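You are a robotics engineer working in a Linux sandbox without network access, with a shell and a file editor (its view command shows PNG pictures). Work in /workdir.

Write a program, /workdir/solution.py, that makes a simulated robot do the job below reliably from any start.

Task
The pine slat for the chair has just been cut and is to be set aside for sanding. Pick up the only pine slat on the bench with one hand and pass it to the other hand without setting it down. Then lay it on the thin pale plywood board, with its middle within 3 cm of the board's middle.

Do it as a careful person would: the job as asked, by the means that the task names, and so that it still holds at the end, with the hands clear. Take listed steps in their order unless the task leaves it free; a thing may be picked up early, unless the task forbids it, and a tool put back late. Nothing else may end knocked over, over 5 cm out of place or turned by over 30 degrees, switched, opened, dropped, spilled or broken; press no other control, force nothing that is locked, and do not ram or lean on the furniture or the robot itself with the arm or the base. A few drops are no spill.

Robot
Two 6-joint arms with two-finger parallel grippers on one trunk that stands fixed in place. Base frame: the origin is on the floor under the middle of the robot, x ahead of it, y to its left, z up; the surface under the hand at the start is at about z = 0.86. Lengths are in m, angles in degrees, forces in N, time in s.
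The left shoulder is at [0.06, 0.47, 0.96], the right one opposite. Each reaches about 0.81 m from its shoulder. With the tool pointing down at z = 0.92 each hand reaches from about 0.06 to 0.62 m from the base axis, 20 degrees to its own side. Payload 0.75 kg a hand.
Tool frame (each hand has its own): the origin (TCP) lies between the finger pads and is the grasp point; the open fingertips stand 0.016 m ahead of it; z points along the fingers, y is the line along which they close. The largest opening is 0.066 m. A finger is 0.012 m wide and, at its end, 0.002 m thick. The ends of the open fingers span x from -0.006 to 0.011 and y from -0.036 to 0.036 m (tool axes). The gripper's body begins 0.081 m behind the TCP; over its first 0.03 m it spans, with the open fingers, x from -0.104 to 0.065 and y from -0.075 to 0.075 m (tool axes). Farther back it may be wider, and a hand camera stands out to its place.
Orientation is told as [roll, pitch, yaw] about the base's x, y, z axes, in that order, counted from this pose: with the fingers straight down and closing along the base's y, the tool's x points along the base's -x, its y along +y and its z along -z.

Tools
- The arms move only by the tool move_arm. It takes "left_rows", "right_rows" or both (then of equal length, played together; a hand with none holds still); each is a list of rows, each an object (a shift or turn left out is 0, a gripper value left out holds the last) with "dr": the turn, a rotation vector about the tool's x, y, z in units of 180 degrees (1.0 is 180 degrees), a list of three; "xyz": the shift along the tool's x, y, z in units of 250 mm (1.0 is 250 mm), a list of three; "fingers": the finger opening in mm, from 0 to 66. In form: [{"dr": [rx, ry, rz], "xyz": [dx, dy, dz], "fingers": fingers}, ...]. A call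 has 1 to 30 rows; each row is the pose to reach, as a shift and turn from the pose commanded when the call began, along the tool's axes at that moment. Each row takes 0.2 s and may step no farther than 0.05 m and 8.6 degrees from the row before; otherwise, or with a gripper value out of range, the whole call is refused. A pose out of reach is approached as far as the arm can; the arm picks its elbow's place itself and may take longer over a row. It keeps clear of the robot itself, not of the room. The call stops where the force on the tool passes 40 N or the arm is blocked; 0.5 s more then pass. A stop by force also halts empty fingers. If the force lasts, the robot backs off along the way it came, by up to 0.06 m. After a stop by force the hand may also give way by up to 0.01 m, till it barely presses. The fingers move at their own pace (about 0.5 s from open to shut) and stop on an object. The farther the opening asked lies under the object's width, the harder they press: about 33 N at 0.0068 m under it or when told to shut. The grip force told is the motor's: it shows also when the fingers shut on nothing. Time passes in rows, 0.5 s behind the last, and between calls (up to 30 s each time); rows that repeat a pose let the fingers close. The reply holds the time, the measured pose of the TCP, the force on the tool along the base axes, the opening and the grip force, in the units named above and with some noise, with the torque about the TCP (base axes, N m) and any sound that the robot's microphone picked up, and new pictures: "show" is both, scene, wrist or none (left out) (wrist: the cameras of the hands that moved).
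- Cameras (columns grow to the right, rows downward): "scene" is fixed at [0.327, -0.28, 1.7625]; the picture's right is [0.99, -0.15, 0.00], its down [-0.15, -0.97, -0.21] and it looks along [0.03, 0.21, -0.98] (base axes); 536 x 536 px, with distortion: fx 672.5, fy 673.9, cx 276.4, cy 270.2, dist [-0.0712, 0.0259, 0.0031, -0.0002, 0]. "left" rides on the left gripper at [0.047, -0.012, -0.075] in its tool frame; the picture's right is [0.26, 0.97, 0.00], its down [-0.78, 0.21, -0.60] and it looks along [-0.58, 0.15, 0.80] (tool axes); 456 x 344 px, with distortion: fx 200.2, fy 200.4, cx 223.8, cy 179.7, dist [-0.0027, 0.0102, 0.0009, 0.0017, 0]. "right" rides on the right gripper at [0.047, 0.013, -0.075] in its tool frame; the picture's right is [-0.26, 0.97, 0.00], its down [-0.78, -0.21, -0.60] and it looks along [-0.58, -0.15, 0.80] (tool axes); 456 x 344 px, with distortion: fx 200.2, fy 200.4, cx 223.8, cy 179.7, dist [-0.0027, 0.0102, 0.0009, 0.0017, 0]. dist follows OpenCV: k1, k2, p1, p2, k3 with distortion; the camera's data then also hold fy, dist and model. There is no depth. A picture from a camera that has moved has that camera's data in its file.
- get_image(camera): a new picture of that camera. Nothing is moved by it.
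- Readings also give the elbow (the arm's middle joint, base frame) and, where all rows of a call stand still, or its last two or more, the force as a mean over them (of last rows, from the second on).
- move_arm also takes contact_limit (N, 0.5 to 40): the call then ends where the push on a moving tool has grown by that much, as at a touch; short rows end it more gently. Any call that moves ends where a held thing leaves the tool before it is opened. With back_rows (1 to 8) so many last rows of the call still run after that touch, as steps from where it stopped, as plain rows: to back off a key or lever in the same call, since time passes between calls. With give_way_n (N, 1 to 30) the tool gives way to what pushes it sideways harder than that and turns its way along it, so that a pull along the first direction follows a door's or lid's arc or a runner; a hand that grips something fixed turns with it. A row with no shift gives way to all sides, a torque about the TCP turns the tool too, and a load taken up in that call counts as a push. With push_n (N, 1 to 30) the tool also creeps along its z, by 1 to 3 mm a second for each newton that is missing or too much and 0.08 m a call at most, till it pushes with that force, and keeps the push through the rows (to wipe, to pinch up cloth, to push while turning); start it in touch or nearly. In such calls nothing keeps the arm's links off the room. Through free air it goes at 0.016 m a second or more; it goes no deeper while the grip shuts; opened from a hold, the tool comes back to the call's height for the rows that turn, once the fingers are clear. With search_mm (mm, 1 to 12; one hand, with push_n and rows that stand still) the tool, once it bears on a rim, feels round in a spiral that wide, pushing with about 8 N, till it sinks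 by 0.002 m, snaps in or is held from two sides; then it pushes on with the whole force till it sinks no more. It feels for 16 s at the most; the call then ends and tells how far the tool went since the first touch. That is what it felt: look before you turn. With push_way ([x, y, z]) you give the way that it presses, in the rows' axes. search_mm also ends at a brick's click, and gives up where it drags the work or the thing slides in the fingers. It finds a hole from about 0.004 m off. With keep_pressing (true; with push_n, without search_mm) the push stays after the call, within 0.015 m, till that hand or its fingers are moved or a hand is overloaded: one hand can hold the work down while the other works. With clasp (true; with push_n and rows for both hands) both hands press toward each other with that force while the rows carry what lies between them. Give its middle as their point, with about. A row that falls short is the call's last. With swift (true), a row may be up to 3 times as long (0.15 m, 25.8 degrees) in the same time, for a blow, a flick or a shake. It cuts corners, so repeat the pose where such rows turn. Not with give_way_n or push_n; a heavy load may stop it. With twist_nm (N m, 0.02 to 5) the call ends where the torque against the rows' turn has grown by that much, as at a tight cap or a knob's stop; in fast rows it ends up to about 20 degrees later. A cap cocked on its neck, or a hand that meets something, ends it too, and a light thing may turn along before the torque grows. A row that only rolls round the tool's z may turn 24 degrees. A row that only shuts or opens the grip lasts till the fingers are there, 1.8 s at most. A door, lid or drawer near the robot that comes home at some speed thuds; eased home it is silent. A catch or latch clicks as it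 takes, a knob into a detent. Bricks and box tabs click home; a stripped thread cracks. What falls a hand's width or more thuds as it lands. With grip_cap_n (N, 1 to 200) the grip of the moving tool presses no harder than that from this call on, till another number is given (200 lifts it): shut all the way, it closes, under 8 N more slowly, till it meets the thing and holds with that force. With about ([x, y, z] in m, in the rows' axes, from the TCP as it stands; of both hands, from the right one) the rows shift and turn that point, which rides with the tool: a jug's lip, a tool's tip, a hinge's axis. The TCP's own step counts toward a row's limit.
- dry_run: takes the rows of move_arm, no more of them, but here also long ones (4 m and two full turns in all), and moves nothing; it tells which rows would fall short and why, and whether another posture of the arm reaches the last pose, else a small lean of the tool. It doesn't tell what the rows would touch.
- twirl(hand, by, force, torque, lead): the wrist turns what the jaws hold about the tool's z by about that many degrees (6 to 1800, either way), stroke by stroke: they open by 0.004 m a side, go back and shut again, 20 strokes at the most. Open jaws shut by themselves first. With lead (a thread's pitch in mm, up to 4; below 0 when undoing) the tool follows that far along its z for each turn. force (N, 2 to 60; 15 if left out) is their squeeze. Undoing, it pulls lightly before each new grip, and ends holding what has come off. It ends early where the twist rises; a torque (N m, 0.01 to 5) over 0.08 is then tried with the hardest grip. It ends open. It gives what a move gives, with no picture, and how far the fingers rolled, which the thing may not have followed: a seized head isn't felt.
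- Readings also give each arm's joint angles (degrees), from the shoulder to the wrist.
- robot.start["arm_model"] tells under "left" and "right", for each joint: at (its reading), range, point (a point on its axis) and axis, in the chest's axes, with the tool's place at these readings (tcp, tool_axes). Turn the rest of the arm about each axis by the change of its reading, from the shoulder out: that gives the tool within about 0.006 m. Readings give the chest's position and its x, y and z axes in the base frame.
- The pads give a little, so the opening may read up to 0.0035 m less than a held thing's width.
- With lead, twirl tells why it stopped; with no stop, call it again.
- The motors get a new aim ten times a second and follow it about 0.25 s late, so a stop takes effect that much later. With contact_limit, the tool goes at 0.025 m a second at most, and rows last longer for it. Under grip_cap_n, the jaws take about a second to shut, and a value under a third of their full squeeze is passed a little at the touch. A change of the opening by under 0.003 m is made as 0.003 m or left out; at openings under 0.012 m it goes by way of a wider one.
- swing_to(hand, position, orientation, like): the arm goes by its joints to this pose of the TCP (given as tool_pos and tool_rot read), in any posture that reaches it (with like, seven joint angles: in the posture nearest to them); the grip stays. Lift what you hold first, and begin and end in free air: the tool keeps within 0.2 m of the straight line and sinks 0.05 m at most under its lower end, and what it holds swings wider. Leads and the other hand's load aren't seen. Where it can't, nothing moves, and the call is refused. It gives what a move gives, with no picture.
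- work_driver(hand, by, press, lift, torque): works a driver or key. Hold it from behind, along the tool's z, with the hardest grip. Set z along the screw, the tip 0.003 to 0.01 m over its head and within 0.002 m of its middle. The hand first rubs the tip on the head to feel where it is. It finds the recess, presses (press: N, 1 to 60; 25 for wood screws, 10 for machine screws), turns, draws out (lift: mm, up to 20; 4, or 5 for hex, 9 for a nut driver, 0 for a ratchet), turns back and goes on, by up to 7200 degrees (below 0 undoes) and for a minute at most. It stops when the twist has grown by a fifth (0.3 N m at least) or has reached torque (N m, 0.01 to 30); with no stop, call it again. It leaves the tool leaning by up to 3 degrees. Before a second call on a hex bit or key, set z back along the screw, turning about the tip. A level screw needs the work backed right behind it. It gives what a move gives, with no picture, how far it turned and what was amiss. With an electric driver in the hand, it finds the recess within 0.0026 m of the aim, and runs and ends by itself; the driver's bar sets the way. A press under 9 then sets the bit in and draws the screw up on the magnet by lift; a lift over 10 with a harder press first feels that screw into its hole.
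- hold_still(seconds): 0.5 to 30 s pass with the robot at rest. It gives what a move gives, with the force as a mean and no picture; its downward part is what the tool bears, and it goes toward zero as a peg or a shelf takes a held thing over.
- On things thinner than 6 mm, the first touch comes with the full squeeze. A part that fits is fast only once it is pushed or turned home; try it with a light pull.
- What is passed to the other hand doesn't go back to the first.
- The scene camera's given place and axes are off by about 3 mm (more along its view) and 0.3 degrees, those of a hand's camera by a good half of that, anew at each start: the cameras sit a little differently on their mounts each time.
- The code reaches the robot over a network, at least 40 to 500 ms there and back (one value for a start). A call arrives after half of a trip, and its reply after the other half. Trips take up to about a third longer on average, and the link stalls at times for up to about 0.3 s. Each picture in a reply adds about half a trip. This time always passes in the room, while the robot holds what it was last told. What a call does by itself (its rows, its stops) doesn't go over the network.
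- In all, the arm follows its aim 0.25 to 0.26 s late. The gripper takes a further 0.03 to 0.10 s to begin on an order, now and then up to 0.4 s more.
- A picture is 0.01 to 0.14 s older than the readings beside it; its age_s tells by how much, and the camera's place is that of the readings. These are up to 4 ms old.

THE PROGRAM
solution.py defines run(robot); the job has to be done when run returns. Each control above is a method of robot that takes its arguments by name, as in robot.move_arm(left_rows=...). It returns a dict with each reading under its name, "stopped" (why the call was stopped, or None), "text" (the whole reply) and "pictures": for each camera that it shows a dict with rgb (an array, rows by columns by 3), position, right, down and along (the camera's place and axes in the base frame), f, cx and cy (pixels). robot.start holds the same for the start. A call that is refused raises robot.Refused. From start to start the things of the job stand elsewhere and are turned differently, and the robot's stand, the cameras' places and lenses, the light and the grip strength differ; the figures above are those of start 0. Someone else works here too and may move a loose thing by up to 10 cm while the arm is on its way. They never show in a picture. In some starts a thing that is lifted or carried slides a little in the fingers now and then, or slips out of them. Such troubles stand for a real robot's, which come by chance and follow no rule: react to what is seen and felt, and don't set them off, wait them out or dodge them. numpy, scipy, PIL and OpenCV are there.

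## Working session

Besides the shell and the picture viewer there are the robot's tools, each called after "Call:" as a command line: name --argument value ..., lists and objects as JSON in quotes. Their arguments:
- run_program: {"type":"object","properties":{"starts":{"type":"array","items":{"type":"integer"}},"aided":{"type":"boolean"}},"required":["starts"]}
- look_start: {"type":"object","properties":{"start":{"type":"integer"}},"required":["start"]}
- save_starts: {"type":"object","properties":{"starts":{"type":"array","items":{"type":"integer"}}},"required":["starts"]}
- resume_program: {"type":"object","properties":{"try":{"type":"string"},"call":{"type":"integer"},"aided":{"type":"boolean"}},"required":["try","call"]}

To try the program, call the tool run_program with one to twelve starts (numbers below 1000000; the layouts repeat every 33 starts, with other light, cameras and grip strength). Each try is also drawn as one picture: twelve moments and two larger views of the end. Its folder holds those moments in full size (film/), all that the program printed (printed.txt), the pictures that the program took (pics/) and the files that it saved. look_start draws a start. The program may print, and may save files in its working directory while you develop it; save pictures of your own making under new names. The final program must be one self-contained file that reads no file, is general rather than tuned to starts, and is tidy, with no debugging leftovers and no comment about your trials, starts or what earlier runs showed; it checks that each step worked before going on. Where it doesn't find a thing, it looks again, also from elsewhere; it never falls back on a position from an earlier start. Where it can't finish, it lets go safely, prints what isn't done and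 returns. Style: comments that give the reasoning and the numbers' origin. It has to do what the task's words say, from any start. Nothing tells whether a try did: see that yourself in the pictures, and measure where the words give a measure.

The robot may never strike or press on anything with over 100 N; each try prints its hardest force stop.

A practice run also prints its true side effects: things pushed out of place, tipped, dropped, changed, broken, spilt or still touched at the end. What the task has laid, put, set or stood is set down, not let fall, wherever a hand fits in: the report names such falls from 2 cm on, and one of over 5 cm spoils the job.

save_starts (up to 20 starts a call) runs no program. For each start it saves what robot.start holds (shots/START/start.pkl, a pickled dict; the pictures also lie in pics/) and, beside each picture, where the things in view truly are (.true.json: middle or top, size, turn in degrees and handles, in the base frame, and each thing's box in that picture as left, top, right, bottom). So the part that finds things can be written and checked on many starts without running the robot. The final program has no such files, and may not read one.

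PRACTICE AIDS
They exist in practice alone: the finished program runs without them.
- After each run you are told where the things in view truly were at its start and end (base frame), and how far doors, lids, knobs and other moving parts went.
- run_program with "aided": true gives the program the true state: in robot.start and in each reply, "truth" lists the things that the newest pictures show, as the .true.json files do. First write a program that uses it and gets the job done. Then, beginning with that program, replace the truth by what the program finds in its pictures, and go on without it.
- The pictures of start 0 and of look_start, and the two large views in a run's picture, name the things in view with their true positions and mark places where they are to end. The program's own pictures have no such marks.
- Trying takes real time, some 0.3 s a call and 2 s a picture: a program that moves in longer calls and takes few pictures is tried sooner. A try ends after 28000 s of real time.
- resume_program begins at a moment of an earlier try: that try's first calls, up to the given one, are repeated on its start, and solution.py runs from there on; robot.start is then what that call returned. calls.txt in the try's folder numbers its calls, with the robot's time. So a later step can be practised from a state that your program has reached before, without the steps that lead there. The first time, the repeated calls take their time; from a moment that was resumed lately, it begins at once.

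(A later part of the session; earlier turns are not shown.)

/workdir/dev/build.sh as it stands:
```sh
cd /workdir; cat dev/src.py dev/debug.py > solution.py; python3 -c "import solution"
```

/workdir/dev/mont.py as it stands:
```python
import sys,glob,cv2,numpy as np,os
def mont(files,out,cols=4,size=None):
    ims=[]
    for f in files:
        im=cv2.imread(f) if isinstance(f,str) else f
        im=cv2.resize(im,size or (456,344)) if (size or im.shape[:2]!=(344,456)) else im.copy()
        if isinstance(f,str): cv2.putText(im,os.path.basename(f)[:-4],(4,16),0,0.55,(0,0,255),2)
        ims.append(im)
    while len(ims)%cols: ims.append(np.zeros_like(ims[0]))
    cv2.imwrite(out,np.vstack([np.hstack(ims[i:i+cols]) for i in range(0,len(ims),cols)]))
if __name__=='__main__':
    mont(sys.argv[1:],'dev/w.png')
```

```bash
cd /workdir && grep -v " find " runs/013_start117/trace.txt | sed -n 17,40p | cut -c1-200; grep -v " find " runs/013_start112/trace.txt | sed -n 28,46p | cut -c1-200; python3 dev/ov.py 013_start117:24,26,32,33
```

```text
 17 t38 pick<advance Rx4 [491.6 -89.9 968.5] [  0.1 -27.8 -25.1] F[ -1.7  -2.2 -10.1] w37.4 g22 S[0.543, -0.101, 0.963] y-22.0 t0
 18    fit right S regard_grip<pick sides[69.3 69.6] ends[47.5  0. ] d[ 7.7 -2.1 -1.4] ypr[-0.   0.2 -0.4] tcp[-72.    2.   11.8] [ -0.2 -30.2   0.5]
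 19 t44 carry<hand_over Rx25 [486.8 -54.9 997.3] [ -1.7 -31.8  91.1] F[-23.2 -15.7  -7.8] w37.4 g22 S[0.485, 0.011, 0.989] y90.0 t7
 20 t46 carry<hand_over Rx4 [488.1 -54.4 975.9] [  0.  -30.6  90.5] F[-3.2 -2.7  2.8] w37.4 g22 S[0.486, 0.012, 0.966] y90.0 t6
 21    fit right S regard_grip<hand_over sides[41.3 48.1] ends[12.6  0. ] d[ 0.5 -0.9 -1.6] ypr[-0.3  1.5  0.1] tcp[-65.1   2.9  13.4] [  0.2 -31.7   0.3]
 22 t51 take<hand_over Lx15 [ 489.2  168.7 1061.7] [  0.5 -31.  -89.8] F[-18.5   8.6  -7.6] w65.9 g0 S[0.486, 0.012, 0.965] y90.0 t5
 23 t52 take<hand_over Lx4 [ 492.1  164.  1042.9] [  0.8 -30.9 -90.7] F[ 2.9 -0.7  6. ] w65.9 g0 S[0.486, 0.012, 0.964] y90.0 t5
 24    fit left S take<hand_over sides[66.  70.3] ends[14.3 21.1] d[ 8.4 -9.6  2.6] ypr[-3.9 -0.6 -0.2] tcp[-161.     3.7   82.4] [  3.2 -29.2   0.6]
 25 t56 take<hand_over Lx6 [ 480.2   84.9 1004.9] [ -0.4 -31.7 -93.9] F[-18.   13.   -4.2] w65.9 g0 S[0.486, 0.012, 0.963] y90.0 t5
 26    fit left S take<hand_over sides[71.8 74.2] ends[54.  0.] d[16.4  2.1  2.1] ypr[0.1 1.6 0. ] tcp[-90.4  -4.4  40.1] [ -0.  -31.6  -0.6]
 27 t58 take<hand_over Lx4 [485.1  72.2 973.6] [  0.2 -30.3 -93.8] F[-17.9  13.   -5.2] w65.9 g0 S[0.486, 0.011, 0.963] y90.0 t5
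 28    fit left S take<hand_over sides[74.5 71.1] ends[31.7  0. ] d[16.1 -1.4 -1.1] ypr[-0.3 -0.4  0.4] tcp[-77.7   2.5   9.5] [  0.6 -29.8  -0.4]
 29 t61 fingers<take Lx4 [485.2  71.6 973.1] [  0.3 -30.2 -94. ] F[-15.7   8.8   0.6] w39.7 g22 S[0.488, 0.011, 0.962] y90.0 t5
 30 t63 fingers<let_go Rx4 [489.9 -55.1 972.5] [  0.2 -30.4  90. ] F[-9.7 -8.  -0.7] w65.9 g0 S[0.487, 0.017, 0.934] y88.0 t25
 31 t65 let_go<hand_over Rx6 [ 483.2  -77.4 1022.9] [  2.4 -29.4  89.2] F[ -1.9  -0.8 -10.1] w65.9 g0 S[0.487, 0.017, 0.934] y88.0 t25
 32 t66 rise<park Rx4 [ 472.2  -85.5 1060.4] [  2.3 -29.4  89.1] F[ -1.7  -1.2 -10.4] w65.9 g0 S[0.487, 0.017, 0.934] y88.0 t25
 33 t70 park<hand_over Rx14 [ 287.7 -402.5 1109.7] [ 1.8 -1.5  0.3] F[10.4  4.4  7.1] w65.9 g0 S[0.487, 0.017, 0.933] y88.0 t25
 34    fit left S regard_grip<hand_over sides[20.1 20.1] ends[62.3  0. ] d[3.2 0.3 1.7] ypr[ 0.6 -0.1 -0.2] tcp[-64.4  -0.3   8.7] [ -0.7 -29.9   0.2]
 35 t76 lay_down<advance Lx23 [491.8  94.  970.5] [  0.2 -29.7  13. ] F[-14.8  19.1  -0.9] w37.4 g21 S[0.556, 0.122, 0.935] y-162.0 t16 B[0.554, 0.116, 0.864] y-88.0
 36 t78 lay_down<advance Lx4 [494.7  90.5 936.7] [ -0.7 -30.6  14.1] F[ 1.8 -1.5  6.5] w37.4 g21 S[0.56, 0.121, 0.907] y-161.0 t11
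 37 scene  S[0.56, 0.121, 0.906] y-161.0 t11
 37    fit scene S watch<lay_down sides[40.5 42.7] ends[55.6 29.2] d[15.7  6.5 -1.8] ypr[ 1.5 -0.6 -0. ] at[567.7 116.6 920.9] 15.3
 38 t84 lay_down<advance Lx1 [488.5  87.6 929.4] [ -0.3 -30.2  13.9] F[ 3.4 -1.9  5.5] w37.4 g21 S[0.554, 0.119, 0.902] y-161.0 t9
 39 t86 touch_down<lay_down Lx7 [487.6  85.5 896.7] [ -0.6 -30.5  13.8] F[-1.8  1.8 11.5] w37.4 g21 S[0.555, 0.118, 0.879] y-160.0 t1
 28    fit left S take<hand_over sides[73.6 72.5] ends[29.9  0. ] d[25.5  0.2  0. ] ypr[0.2 0.3 0.1] tcp[-97.7   1.8  35.7] [  0.5 -30.4  -1.3]
 29 t64 take<hand_over Lx4 [467.4  42.6 982.4] [  0.8 -25.2 -85.4] F[12.1 -9.3  5.6] w66.0 g0 S[0.47, -0.019, 0.969] y92.0 t5
 30    fit left S take<hand_over sides[70.8 75.1] ends[58.1  0. ] d[21.  -0.4  0. ] ypr[-0.1  0.4 -0. ] tcp[-84.1   0.4  10.9] [  0.5 -30.8   0.1]
 31 t67 fingers<take Lx4 [467.   42.1 981.3] [  1.  -25.3 -85.6] F[ 15.5 -10.7   7.1] w37.4 g20 S[0.47, -0.019, 0.969] y92.0 t5
 32 t70 fingers<let_go Rx4 [473.2 -84.3 973. ] [  0.3 -29.7  90.8] F[-7.  -5.  -2.8] w66.0 g0 S[0.47, -0.019, 0.967] y92.0 t6
 33 t72 let_go<hand_over Rx6 [ 474.5 -101.9 1026. ] [  2.6 -28.7  89.9] F[ 0.4  1.7 -8.2] w66.0 g0 S[0.47, -0.019, 0.967] y92.0 t6
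 34 t73 rise<park Rx4 [ 473.3 -102.8 1067.1] [  1.8 -29.2  90.3] F[-6.4 -3.9 -8.5] w66.0 g0 S[0.47, -0.019, 0.966] y92.0 t6
 35 t77 park<hand_over Rx15 [ 291.2 -398.9 1106.8] [ 0.9 -0.8  0.2] F[11.2  5.3  5.5] w66.0 g0 S[0.47, -0.019, 0.966] y92.0 t6
 36    fit left S regard_grip<hand_over sides[64.6 44.8] ends[52.1  0. ] d[20.7 -1.  -0.9] ypr[ 0.   2.3 -0.5] tcp[-84.1   1.   10.4] [ -0.3 -32.3   0.5]
 37 t84 lay_down<advance Lx21 [482.8  57.2 976.7] [ -0.4 -30.1  12.7] F[-16.6  24.7  -2. ] w37.4 g20 S[0.543, 0.071, 0.947] y-170.0 t16
 38 t85 lay_down<advance Lx4 [489.4  49.9 940.2] [ -0.1 -30.1  13.1] F[-14.1  18.5   0.3] w37.4 g20 S[0.55, 0.065, 0.913] y-169.0 t13
 39 scene  S[0.551, 0.065, 0.912] y-169.0 t13
 39    fit scene S watch<lay_down sides[41.8 42. ] ends[34.4 27. ] d[ 8.5  7.8 -1.5] ypr[-5.7  2.3 -0.1] at[558.1  66.2 918. ] 7.3
 40 t91 lay_down<advance Lx1 [490.8  47.7 937.7] [ -0.2 -30.2  13.3] F[-16.3  24.5   0. ] w37.4 g20 S[0.552, 0.063, 0.911] y-169.0 t13
 41 t94 touch_down<lay_down Lx7 [490.8  44.4 895.3] [ -0.9 -30.4  13.7] F[ 4.  -3.8  6.8] w37.4 g20 S[0.553, 0.061, 0.881] y-169.0 t1
 42 t95 touch_down<lay_down Lx4 [491.7  44.1 891.5] [ -1.1 -30.8  13.7] F[ 3.5 -5.8 11.7] w37.4 g20 S[0.554, 0.061, 0.879] y-169.0 t0
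 43 t97 touch_down<lay_down Lx4 [492.6  43.3 891.3] [ -1.6 -31.6  13.8] F[  9.2 -15.2  16.6] w37.4 g20 S[0.555, 0.06, 0.879] y-169.0 t0
 44 t98 touch_down<lay_down Lx4 [490.8  44.8 891.5] [ -0.9 -30.7  13.3] F[-13.6  19.    0.6] w37.4 g20 S[0.553, 0.061, 0.879] y-169.0 t0
 45 scene  S[0.553, 0.061, 0.879] y-169.0 t0
```

View /workdir/dev/w.png

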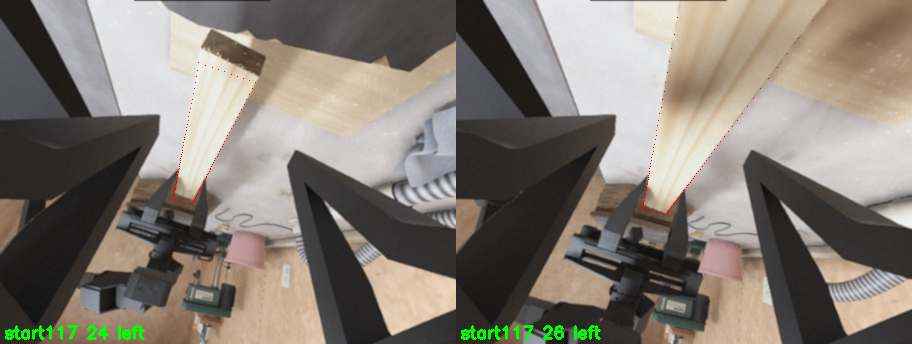

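```bash
cd /workdir && cat > dev/tq.py <<'E'
import sys,pickle,glob; sys.path.insert(0,'dev')
import numpy as np
from src import *
np.set_printoptions(precision=2,suppress=True,linewidth=220)
rows=[]
for run in sorted(glob.glob('runs/*')):
    if int(run[5:8])<int(sys.argv[1]): continue
    calls=[e for e in pickle.load(open(run+'/log.pkl','rb')) if e[0]=='call']
    for i,c in enumerate(calls):
        if c[3].startswith('fingers<take') and 'left_rows' in c[4] and calls[i-1][5]['right_gripper_width']<0.05:
            a,b=calls[i-1][5],c[5]
            j=next(k for k in range(i,len(calls)) if calls[k][5]['right_gripper_width']>0.05); d=calls[j][5]
            g=lambda r,k:np.array(r[k])
            tl=lambda r:[t['tilt'] for t in r['truth'] if 'pine slat' in t['name']][0]
            rows.append((b['left_gripper_width']-d['left_gripper_width'],f"{run[5:]:13s} w{b['left_gripper_width']*1000:.1f}->{d['left_gripper_width']*1000:.1f} R{a['right_gripper_width']*1000:.1f}->{b['right_gripper_width']*1000:.1f} g{b['left_grip_force']:.0f} t{tl(b)}->{tl(d)} dFx L{(g(b,'left_contact_force')-g(a,'left_contact_force'))[0]:5.1f} R{(g(b,'right_contact_force')-g(a,'right_contact_force'))[0]:5.1f} dT L{g(b,'left_ft_torque')-g(a,'left_ft_torque')} R{g(b,'right_ft_torque')-g(a,'right_ft_torque')} drot L{g(b,'left_tool_rot')-g(a,'left_tool_rot')} R{g(b,'right_tool_rot')-g(a,'right_tool_rot')}"))
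for _,r in sorted(rows): print(r)
E
python3 dev/tq.py 11
```

```text
011_start16   w37.2->37.2 R37.2->37.2 g33 t5->5 dFx L-12.9 R  0.5 dT L[-0.37 -0.57  0.43] R[-0.04  0.    0.05] drot L[ 0.2 -0.1 -0.1] R[0.1 0.1 0.2]
011_start26   w37.7->37.7 R37.3->37.3 g33 t8->7 dFx L  1.4 R  0.2 dT L[ 0.01 -0.07  0.  ] R[ 0.05 -0.02 -0.12] drot L[-0.1  0.  -0.1] R[ 0.1  0.  -0.4]
011_start30   w37.4->37.4 R37.2->37.2 g30 t2->2 dFx L -0.4 R  0.6 dT L[-0.38 -0.55  0.2 ] R[0.06 0.12 0.07] drot L[ 0.4 -0.1 -0.2] R[-0.1  0.   0.3]
011_start98   w37.6->37.6 R37.4->37.4 g32 t4->3 dFx L  6.4 R  3.5 dT L[-0.19  0.29  0.  ] R[-0.08  0.02 -0.06] drot L[-0.2 -0.1  0.2] R[ 0.1  0.1 -0.5]
012_start100  w37.4->37.4 R37.4->37.4 g26 t6->6 dFx L-14.8 R -0.5 dT L[-0.7  -0.61  0.26] R[-0.06 -0.01 -0.02] drot L[ 0.1  0.1 -0.1] R[ 0.   0.1 -0.2]
012_start101  w37.8->37.8 R37.4->37.4 g22 t5->5 dFx L -3.0 R  0.2 dT L[-0.29 -0.73  0.45] R[0.09 0.   0.01] drot L[-0.1  0.  -0.1] R[ 0.   0.  -0.2]
012_start102  w37.4->37.4 R37.4->37.4 g33 t0->0 dFx L -9.3 R  1.0 dT L[-0.62 -0.43  0.29] R[ 0.08  0.07 -0.01] drot L[0.3 0.1 0. ] R[-0.1  0.1  0.1]
012_start104  w37.2->37.2 R37.2->37.2 g33 t2->2 dFx L  0.7 R  0.8 dT L[-0.13  0.   -0.07] R[ 0.11 -0.04  0.11] drot L[0.2 0.1 0. ] R[-0.2  0.1  0.5]
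012_start105  w37.2->37.2 R37.2->37.2 g32 t5->5 dFx L -5.0 R  0.9 dT L[-0.23  0.06  0.03] R[ 0.12 -0.02 -0.1 ] drot L[-0.2  0.1  0.1] R[ 0.1  0.  -0.3]
012_start107  w37.6->37.6 R37.4->37.4 g20 t3->3 dFx L-22.5 R  1.2 dT L[-0.85 -0.42  0.16] R[ 0.04  0.1  -0.13] drot L[0.  0.3 0. ] R[0. 0. 0.]
013_start103  w37.2->37.2 R37.5->37.2 g32 t4->5 dFx L-24.3 R -0.6 dT L[-0.54 -0.51  0.31] R[-0.01 -0.04  0.02] drot L[0.  0.1 0. ] R[0.  0.  0.3]
013_start109  w37.4->37.4 R37.4->37.4 g33 t1->1 dFx L -0.2 R -0.3 dT L[-0.14 -0.27  0.15] R[ 0.05 -0.1  -0.11] drot L[ 0.  -0.1  0.1] R[0.  0.1 0.1]
013_start110  w37.2->37.2 R37.2->37.2 g32 t3->3 dFx L -1.2 R  0.2 dT L[-0.49  0.14 -0.01] R[-0.03 -0.06 -0.06] drot L[-0.2 -0.3  0.1] R[-0.1  0.2  0. ]
013_start111  w37.3->37.3 R37.3->37.3 g33 t4->4 dFx L -4.6 R  1.5 dT L[ 0.06 -0.03  0.1 ] R[-0.04  0.07 -0.17] drot L[-0.3  0.   0.1] R[ 0.2  0.1 -0.8]
013_start112  w37.4->37.4 R37.4->37.4 g20 t5->6 dFx L  2.2 R  0.7 dT L[ 0.08  0.08 -0.07] R[ 0.07  0.04 -0.01] drot L[ 0.2  0.  -0.2] R[0. 0. 0.]
013_start114  w37.2->37.2 R37.4->37.4 g33 t3->3 dFx L  1.6 R -0.3 dT L[-0.2   0.16 -0.03] R[ 0.09 -0.06 -0.15] drot L[0.1 0.2 0.1] R[ 0.   0.1 -0.4]
013_start115  w37.2->37.2 R37.2->37.2 g33 t5->5 dFx L  1.7 R -2.9 dT L[ 0.15 -0.05  0.06] R[ 0.05 -0.07  0.01] drot L[ 0.  -0.1  0.1] R[0.  0.1 0.3]
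013_start116  w37.4->37.4 R37.2->37.2 g34 t10->10 dFx L -4.5 R  0.8 dT L[-0.51 -0.21  0.19] R[ 0.07  0.05 -0.2 ] drot L[ 0.   0.1 -0.2] R[ 0.2  0.  -0.6]
012_start106  w37.9->37.8 R37.4->37.4 g25 t3->5 dFx L  6.7 R  0.7 dT L[-0.14  0.27 -0.15] R[-0.01 -0.1   0.04] drot L[ 0.2 -0.1  0. ] R[-0.2  0.2  0.5]
013_start113  w38.2->38.0 R37.2->37.2 g33 t2->1 dFx L -0.1 R -1.0 dT L[-0.1   0.1   0.01] R[-0.03  0.05 -0.06] drot L[-0.1  0.2  0. ] R[-0.1  0.1  0.3]
011_start91   w38.1->37.8 R37.4->37.4 g29 t1->3 dFx L  2.9 R  0.8 dT L[-0.53 -0.17  0.07] R[ 0.11  0.   -0.02] drot L[ 0.7  0.  -0.5] R[ 0.1  0.1 -0.2]
012_start108  w38.3->37.6 R37.3->37.3 g33 t3->4 dFx L  1.5 R -0.8 dT L[-0.2   0.03 -0.18] R[ 0.   -0.01  0.07] drot L[ 0.3  0.  -0.5] R[-0.2  0.1  0.2]
011_start42   w38.2->37.4 R37.2->37.2 g33 t4->10 dFx L 13.3 R  0.7 dT L[-0.33 -0.23  0.05] R[0.03 0.06 0.03] drot L[ 0.5 -0.2 -0.2] R[-0.1  0.1  0. ]
012_start42   w38.2->37.4 R37.2->37.2 g33 t3->5 dFx L  5.0 R -0.3 dT L[-0.07 -0.08  0.05] R[0.06 0.01 0.04] drot L[ 0.1  0.  -0.1] R[0.  0.  0.1]
013_start117  w39.7->37.4 R37.4->37.4 g22 t5->25 dFx L  2.7 R  1.6 dT L[ 0.15 -0.15  0.08] R[-0.02  0.02  0.07] drot L[ 0.1  0.1 -0.2] R[ 0.   0.  -0.3]
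```

```bash
cd /workdir && sed -n 28,31p runs/013_start117/calls.txt | cut -c1-120; cat > solution.py <<'E'
def run(robot):
    def show(tag,r):
        t=[t for t in r.get('truth') or [] if 'pine slat' in t['name']]
        print(tag,r['time_s'],'L',r['left_gripper_width'],r['left_grip_force'],'R',r['right_gripper_width'],r['right_grip_force'],r['stopped'],t and (t[0]['centre'],t[0]['yaw'],t[0]['tilt']))
    show('start',robot.start)
    for i in range(2): show('cap',robot.move_arm(right_rows=[{"fingers":0}]*3,grip_cap_n=4))
    show('open',robot.move_arm(right_rows=[{"fingers":66}]*4,grip_cap_n=200))
    show('still',robot.hold_still(seconds=2))
E
```

```text
28 59.1 s move_arm
29 61.2 s move_arm
30 62.9 s move_arm
31 64.7 s move_arm
```

Call:
resume_program --try "013_start117" --call 29 --aided true

```text
start 117: the program ran to its end; ended at 68 s after 4 calls; force stops 0; side effects: held slat is still touched; picture: runs/014_start117/film.png
truly, at the start (base frame, m): rough cut pine slat middle [0.544, -0.096, 0.87], turned -22.0 degrees; plywood shim middle [0.554, 0.112, 0.864], turned -90.0 degrees; spare clamp pad middle [0.575, 0.238, 0.974], turned -65.0 degrees; steel lacing needle middle [0.679, -0.568, 0.863], turned 90.0 degrees; filler tub lid middle [0.682, 0.415, 0.972], turned -60.0 degrees; white pail middle [0.68, 0.278, 0.903], turned -90.0 degrees; alcohol bottle cap middle [0.66, 0.525, 1.014], turned -55.0 degrees; wood filler tub middle [0.682, 0.415, 0.917], turned -60.0 degrees; rubbing alcohol bottle middle [0.66, 0.525, 0.939], turned -55.0 degrees
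truly, at the end (base frame, m): rough cut pine slat middle [0.486, 0.017, 0.933], turned 88.0 degrees; plywood shim middle [0.554, 0.112, 0.864], turned -90.0 degrees; spare clamp pad middle [0.575, 0.238, 0.974], turned -65.0 degrees; white pail middle [0.68, 0.278, 0.903], turned -90.0 degrees; grey shop rag middle [0.798, 0.084, 0.874], its own corners [[0.724, 0.146, 0.88], [0.777, 0.085, 0.861], [0.835, -0.002, 0.861], [0.874, 0.118, 0.872]], 40% lying open; filler tub lid middle [0.682, 0.415, 0.972], turned -60.0 degrees; wood filler tub middle [0.682, 0.415, 0.917], turned -60.0 degrees; vacuum nozzle middle [0.88, -0.105, 0.887], turned -90.0 degrees; bar clamp middle [0.807, 0.397, 1.027], turned 35.0 degrees; bar clamp jaw middle [0.798, 0.391, 0.928], slid to -0.0006 (shut -0.01, open 0.23); bar clamp middle [0.787, 0.421, 1.029], turned 39.0 degrees; bar clamp jaw middle [0.779, 0.415, 0.934], slid to -0.0006 (shut -0.016, open 0.227)
truly, parts that move: bar clamp jaw slides from -16 (shut) to 227 (open) mm: -0.6 at the start, -0.6 to -0.6 on the way, -0.6 at the end; bar clamp jaw slides from -10 (shut) to 230 (open) mm: -0.6 at the start, -0.6 to -0.6 on the way, -0.6 at the end; bar clamp screw handle turns from -180 (shut) to 1440 (open) degrees: 0 at the start, 0 to 0 on the way, 0 at the end; bar clamp screw handle turns from -180 (shut) to 1440 (open) degrees: 0 at the start, 0 to 0 on the way, 0 at the end
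start 61.2 L 0.0397 22.3 R 0.0374 21.5 None ([0.488, 0.011, 0.962], 90.0, 5)
cap 62.5 L 0.0397 21.7 R 0.0379 5.7 None ([0.488, 0.011, 0.962], 90.0, 5)
cap 63.7 L 0.0397 21.8 R 0.0379 5.6 None ([0.488, 0.011, 0.962], 90.0, 5)
open 65.4 L 0.0374 21.8 R 0.0659 0.1 None ([0.486, 0.017, 0.934], 88.0, 25)
still 68.0 L 0.0374 22.6 R 0.0659 0.1 None ([0.486, 0.017, 0.933], 88.0, 25)
```

```bash
cd /workdir && cat > solution.py <<'E'
import numpy as np
def run(robot):
    def show(tag,r):
        t=[t for t in r.get('truth') or [] if 'pine slat' in t['name']]
        print(tag,'L',r['left_gripper_width'],r['left_grip_force'],r['left_tool_rot'],r['left_tool_pos'],'R',r['right_gripper_width'],r['stopped'],t and (t[0]['centre'],t[0]['yaw'],t[0]['tilt']))
    show('start',robot.start)
    c,s=np.cos(np.radians(30)),np.sin(np.radians(30))
    roll=np.array([-c,0,s]); yaw=np.array([-s,0,-c])
    for name,ax in(('roll',roll),('yaw',yaw)):
        for d in (4,-8,4):
            show(f'{name} {d}',robot.move_arm(left_rows=[{"dr":(ax*d/180).tolist()}]*2))
    for d in (4,-8,4):
        show(f'side {d}',robot.move_arm(left_rows=[{"xyz":[0,d/250,0]}]*2))
    show('open',robot.move_arm(right_rows=[{"fingers":66}]*4))
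    show('still',robot.hold_still(seconds=2))
E
```

```text
(no output)
```

Call:
resume_program --try "013_start117" --call 29 --aided true

```text
start 117: the program ran to its end; ended at 75 s after 11 calls; force stops 0; side effects: held slat is still touched; picture: runs/015_start117/film.png
truly, at the start (base frame, m): rough cut pine slat middle [0.544, -0.096, 0.87], turned -22.0 degrees; plywood shim middle [0.554, 0.112, 0.864], turned -90.0 degrees; spare clamp pad middle [0.575, 0.238, 0.974], turned -65.0 degrees; steel lacing needle middle [0.679, -0.568, 0.863], turned 90.0 degrees; filler tub lid middle [0.682, 0.415, 0.972], turned -60.0 degrees; white pail middle [0.68, 0.278, 0.903], turned -90.0 degrees; alcohol bottle cap middle [0.66, 0.525, 1.014], turned -55.0 degrees; wood filler tub middle [0.682, 0.415, 0.917], turned -60.0 degrees; rubbing alcohol bottle middle [0.66, 0.525, 0.939], turned -55.0 degrees
truly, at the end (base frame, m): rough cut pine slat middle [0.485, 0.015, 0.93], turned 88.0 degrees; plywood shim middle [0.554, 0.112, 0.864], turned -90.0 degrees; spare clamp pad middle [0.575, 0.238, 0.974], turned -65.0 degrees; white pail middle [0.68, 0.278, 0.903], turned -90.0 degrees; grey shop rag middle [0.798, 0.084, 0.874], its own corners [[0.724, 0.146, 0.88], [0.777, 0.085, 0.861], [0.835, -0.002, 0.861], [0.874, 0.118, 0.872]], 40% lying open; filler tub lid middle [0.682, 0.415, 0.972], turned -60.0 degrees; wood filler tub middle [0.682, 0.415, 0.917], turned -60.0 degrees; vacuum nozzle middle [0.88, -0.105, 0.887], turned -90.0 degrees; bar clamp middle [0.807, 0.397, 1.027], turned 35.0 degrees; bar clamp jaw middle [0.798, 0.391, 0.928], slid to -0.0006 (shut -0.01, open 0.23); bar clamp middle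 [0.787, 0.421, 1.029], turned 39.0 degrees; bar clamp jaw middle [0.779, 0.415, 0.934], slid to -0.0006 (shut -0.016, open 0.227)
truly, parts that move: bar clamp jaw slides from -10 (shut) to 230 (open) mm: -0.6 at the start, -0.6 to -0.6 on the way, -0.6 at the end; bar clamp jaw slides from -16 (shut) to 227 (open) mm: -0.6 at the start, -0.6 to -0.6 on the way, -0.6 at the end
start L 0.039 21.3 [0.7, -30.2, -94.6] [0.4851, 0.0716, 0.973] R 0.0374 None ([0.488, 0.011, 0.961], 90.0, 5)
roll 4 L 0.0384 19.7 [3.0, -29.4, -95.8] [0.4846, 0.069, 0.957] R 0.0374 None ([0.489, 0.009, 0.953], 90.0, 10)
roll -8 L 0.0387 20.7 [-3.1, -29.6, -93.1] [0.4856, 0.0725, 0.9717] R 0.0378 None ([0.488, 0.012, 0.961], 90.0, 2)
roll 4 L 0.0387 20.0 [-1.0, -29.5, -94.1] [0.4855, 0.0695, 0.9582] R 0.0374 None ([0.489, 0.01, 0.953], 90.0, 8)
yaw 4 L 0.0389 20.4 [-0.4, -29.5, -91.9] [0.4852, 0.0693, 0.9581] R 0.0374 None ([0.489, 0.009, 0.953], 90.0, 8)
yaw -8 L 0.0382 19.2 [-0.3, -29.8, -96.3] [0.4858, 0.0731, 0.9695] R 0.0374 None ([0.488, 0.012, 0.959], 89.0, 3)
yaw 4 L 0.0382 19.2 [0.0, -29.7, -95.4] [0.4866, 0.0707, 0.9603] R 0.0378 None ([0.489, 0.01, 0.954], 90.0, 7)
side 4 L 0.0384 18.8 [-0.2, -29.6, -94.4] [0.4871, 0.0708, 0.9639] R 0.0378 None ([0.49, 0.01, 0.956], 90.0, 5)
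side -8 L 0.0384 19.4 [-0.3, -29.5, -94.2] [0.4832, 0.0717, 0.9597] R 0.0378 None ([0.487, 0.011, 0.953], 90.0, 7)
side 4 L 0.0384 18.9 [-0.3, -29.4, -93.8] [0.4842, 0.0718, 0.9642] R 0.0376 None ([0.487, 0.011, 0.955], 90.0, 5)
open L 0.0374 21.8 [-0.5, -29.5, -93.7] [0.4838, 0.0717, 0.9655] R 0.0654 None ([0.485, 0.015, 0.93], 88.0, 20)
still L 0.0374 22.0 [-0.5, -29.6, -93.7] [0.4841, 0.0717, 0.9658] R 0.0654 None ([0.485, 0.015, 0.93], 88.0, 20)
```

```bash
cd /workdir && sh dev/build.sh; cat dev/plan.py; cat dev/common.py
```

```text
import sys; sys.path.insert(0,'dev')
from common import *
from src import *
class R: start={}
for s in range(33):
    sl,b=truth(s); t=json.load(open(f'shots/{s}/pics/000_scene.true.json'))['things']
    pad=[x for x in t if 'clamp pad' in x['name']]
    if not pad:
        for k in (33,66):
            pad=pad or [x for x in json.load(open(f'shots/{s+k}/pics/000_scene.true.json'))['things'] if 'clamp pad' in x['name']]
    pad=np.array(pad[0]['centre']) if pad else np.array([np.nan]*3)
    j=Job(R); j.arms.holder='left'; j.board=level(b['centre'],.8645,wrap(2*(b['yaw']+90))/2); g=grip_pose(SLAT); p=j.resting_place(g); tool=p@g
    pts=np.vstack([tool.point([[x, y, -0.081] for x in (0, 0.065) for y in (-0.075, 0.075)]),p.point([[x*.3,y*.038,0] for x in (-.5,.5) for y in (-.5,.5)])])
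    print(f"{s:2d} b{np.round(b['centre'][:2],2)} phi{j.board.yaw:4.0f} yaw{p.yaw:4.0f} sh{apart(p,j.board)*1000:.0f} st{stretch('left',tool.shifted(HOVER*UP)):.3f} cl{(pad[1]-0.0525-pts[:4,1].max())*1000:4.0f},{(pad[1]-0.0525-pts[4:,1].max())*1000:4.0f}",end='\n' if s%2 else ' | ')
import pickle, json, numpy as np, cv2, glob, os
def start(s): return pickle.load(open(f'shots/{s}/start.pkl','rb'))
def truth(s):
    t=json.load(open(f'shots/{s}/pics/000_scene.true.json'))['things']
    return [x for x in t if 'pine slat' in x['name']][0],[x for x in t if 'plywood shim' in x['name']][0]
def proj(p,P):
    R=np.array([p['right'],p['down'],p['along']]); q=(np.asarray(P)-p['position'])@R.T
    x=q[...,0]/q[...,2]; y=q[...,1]/q[...,2]; k1,k2,p1,p2,k3=p['dist']; r=x*x+y*y; g=1+k1*r+k2*r*r+k3*r**3
    return np.stack([p['f']*(x*g+2*p1*x*y+p2*(r+2*x*x))+p['cx'],p['fy']*(y*g+p1*(r+2*y*y)+2*p2*x*y)+p['cy']],-1)
def rect(t,grow=0):
    a=np.radians(t['yaw']); u=np.array([np.cos(a),np.sin(a),0]); v=np.array([-u[1],u[0],0]); c=np.array(t['centre'],float); c[2]=t['foot_top_z'][1]
    return np.array([c+i*u*(t['size'][0]/2+grow)+j*v*(t['size'][1]/2+grow) for i,j in((1,1),(1,-1),(-1,-1),(-1,1))])
def mask(p,t,grow=0):
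    m=np.zeros(p['rgb'].shape[:2],np.uint8); cv2.fillPoly(m,[proj(p,rect(t,grow)).round().astype(np.int32)],1); return m>0
```

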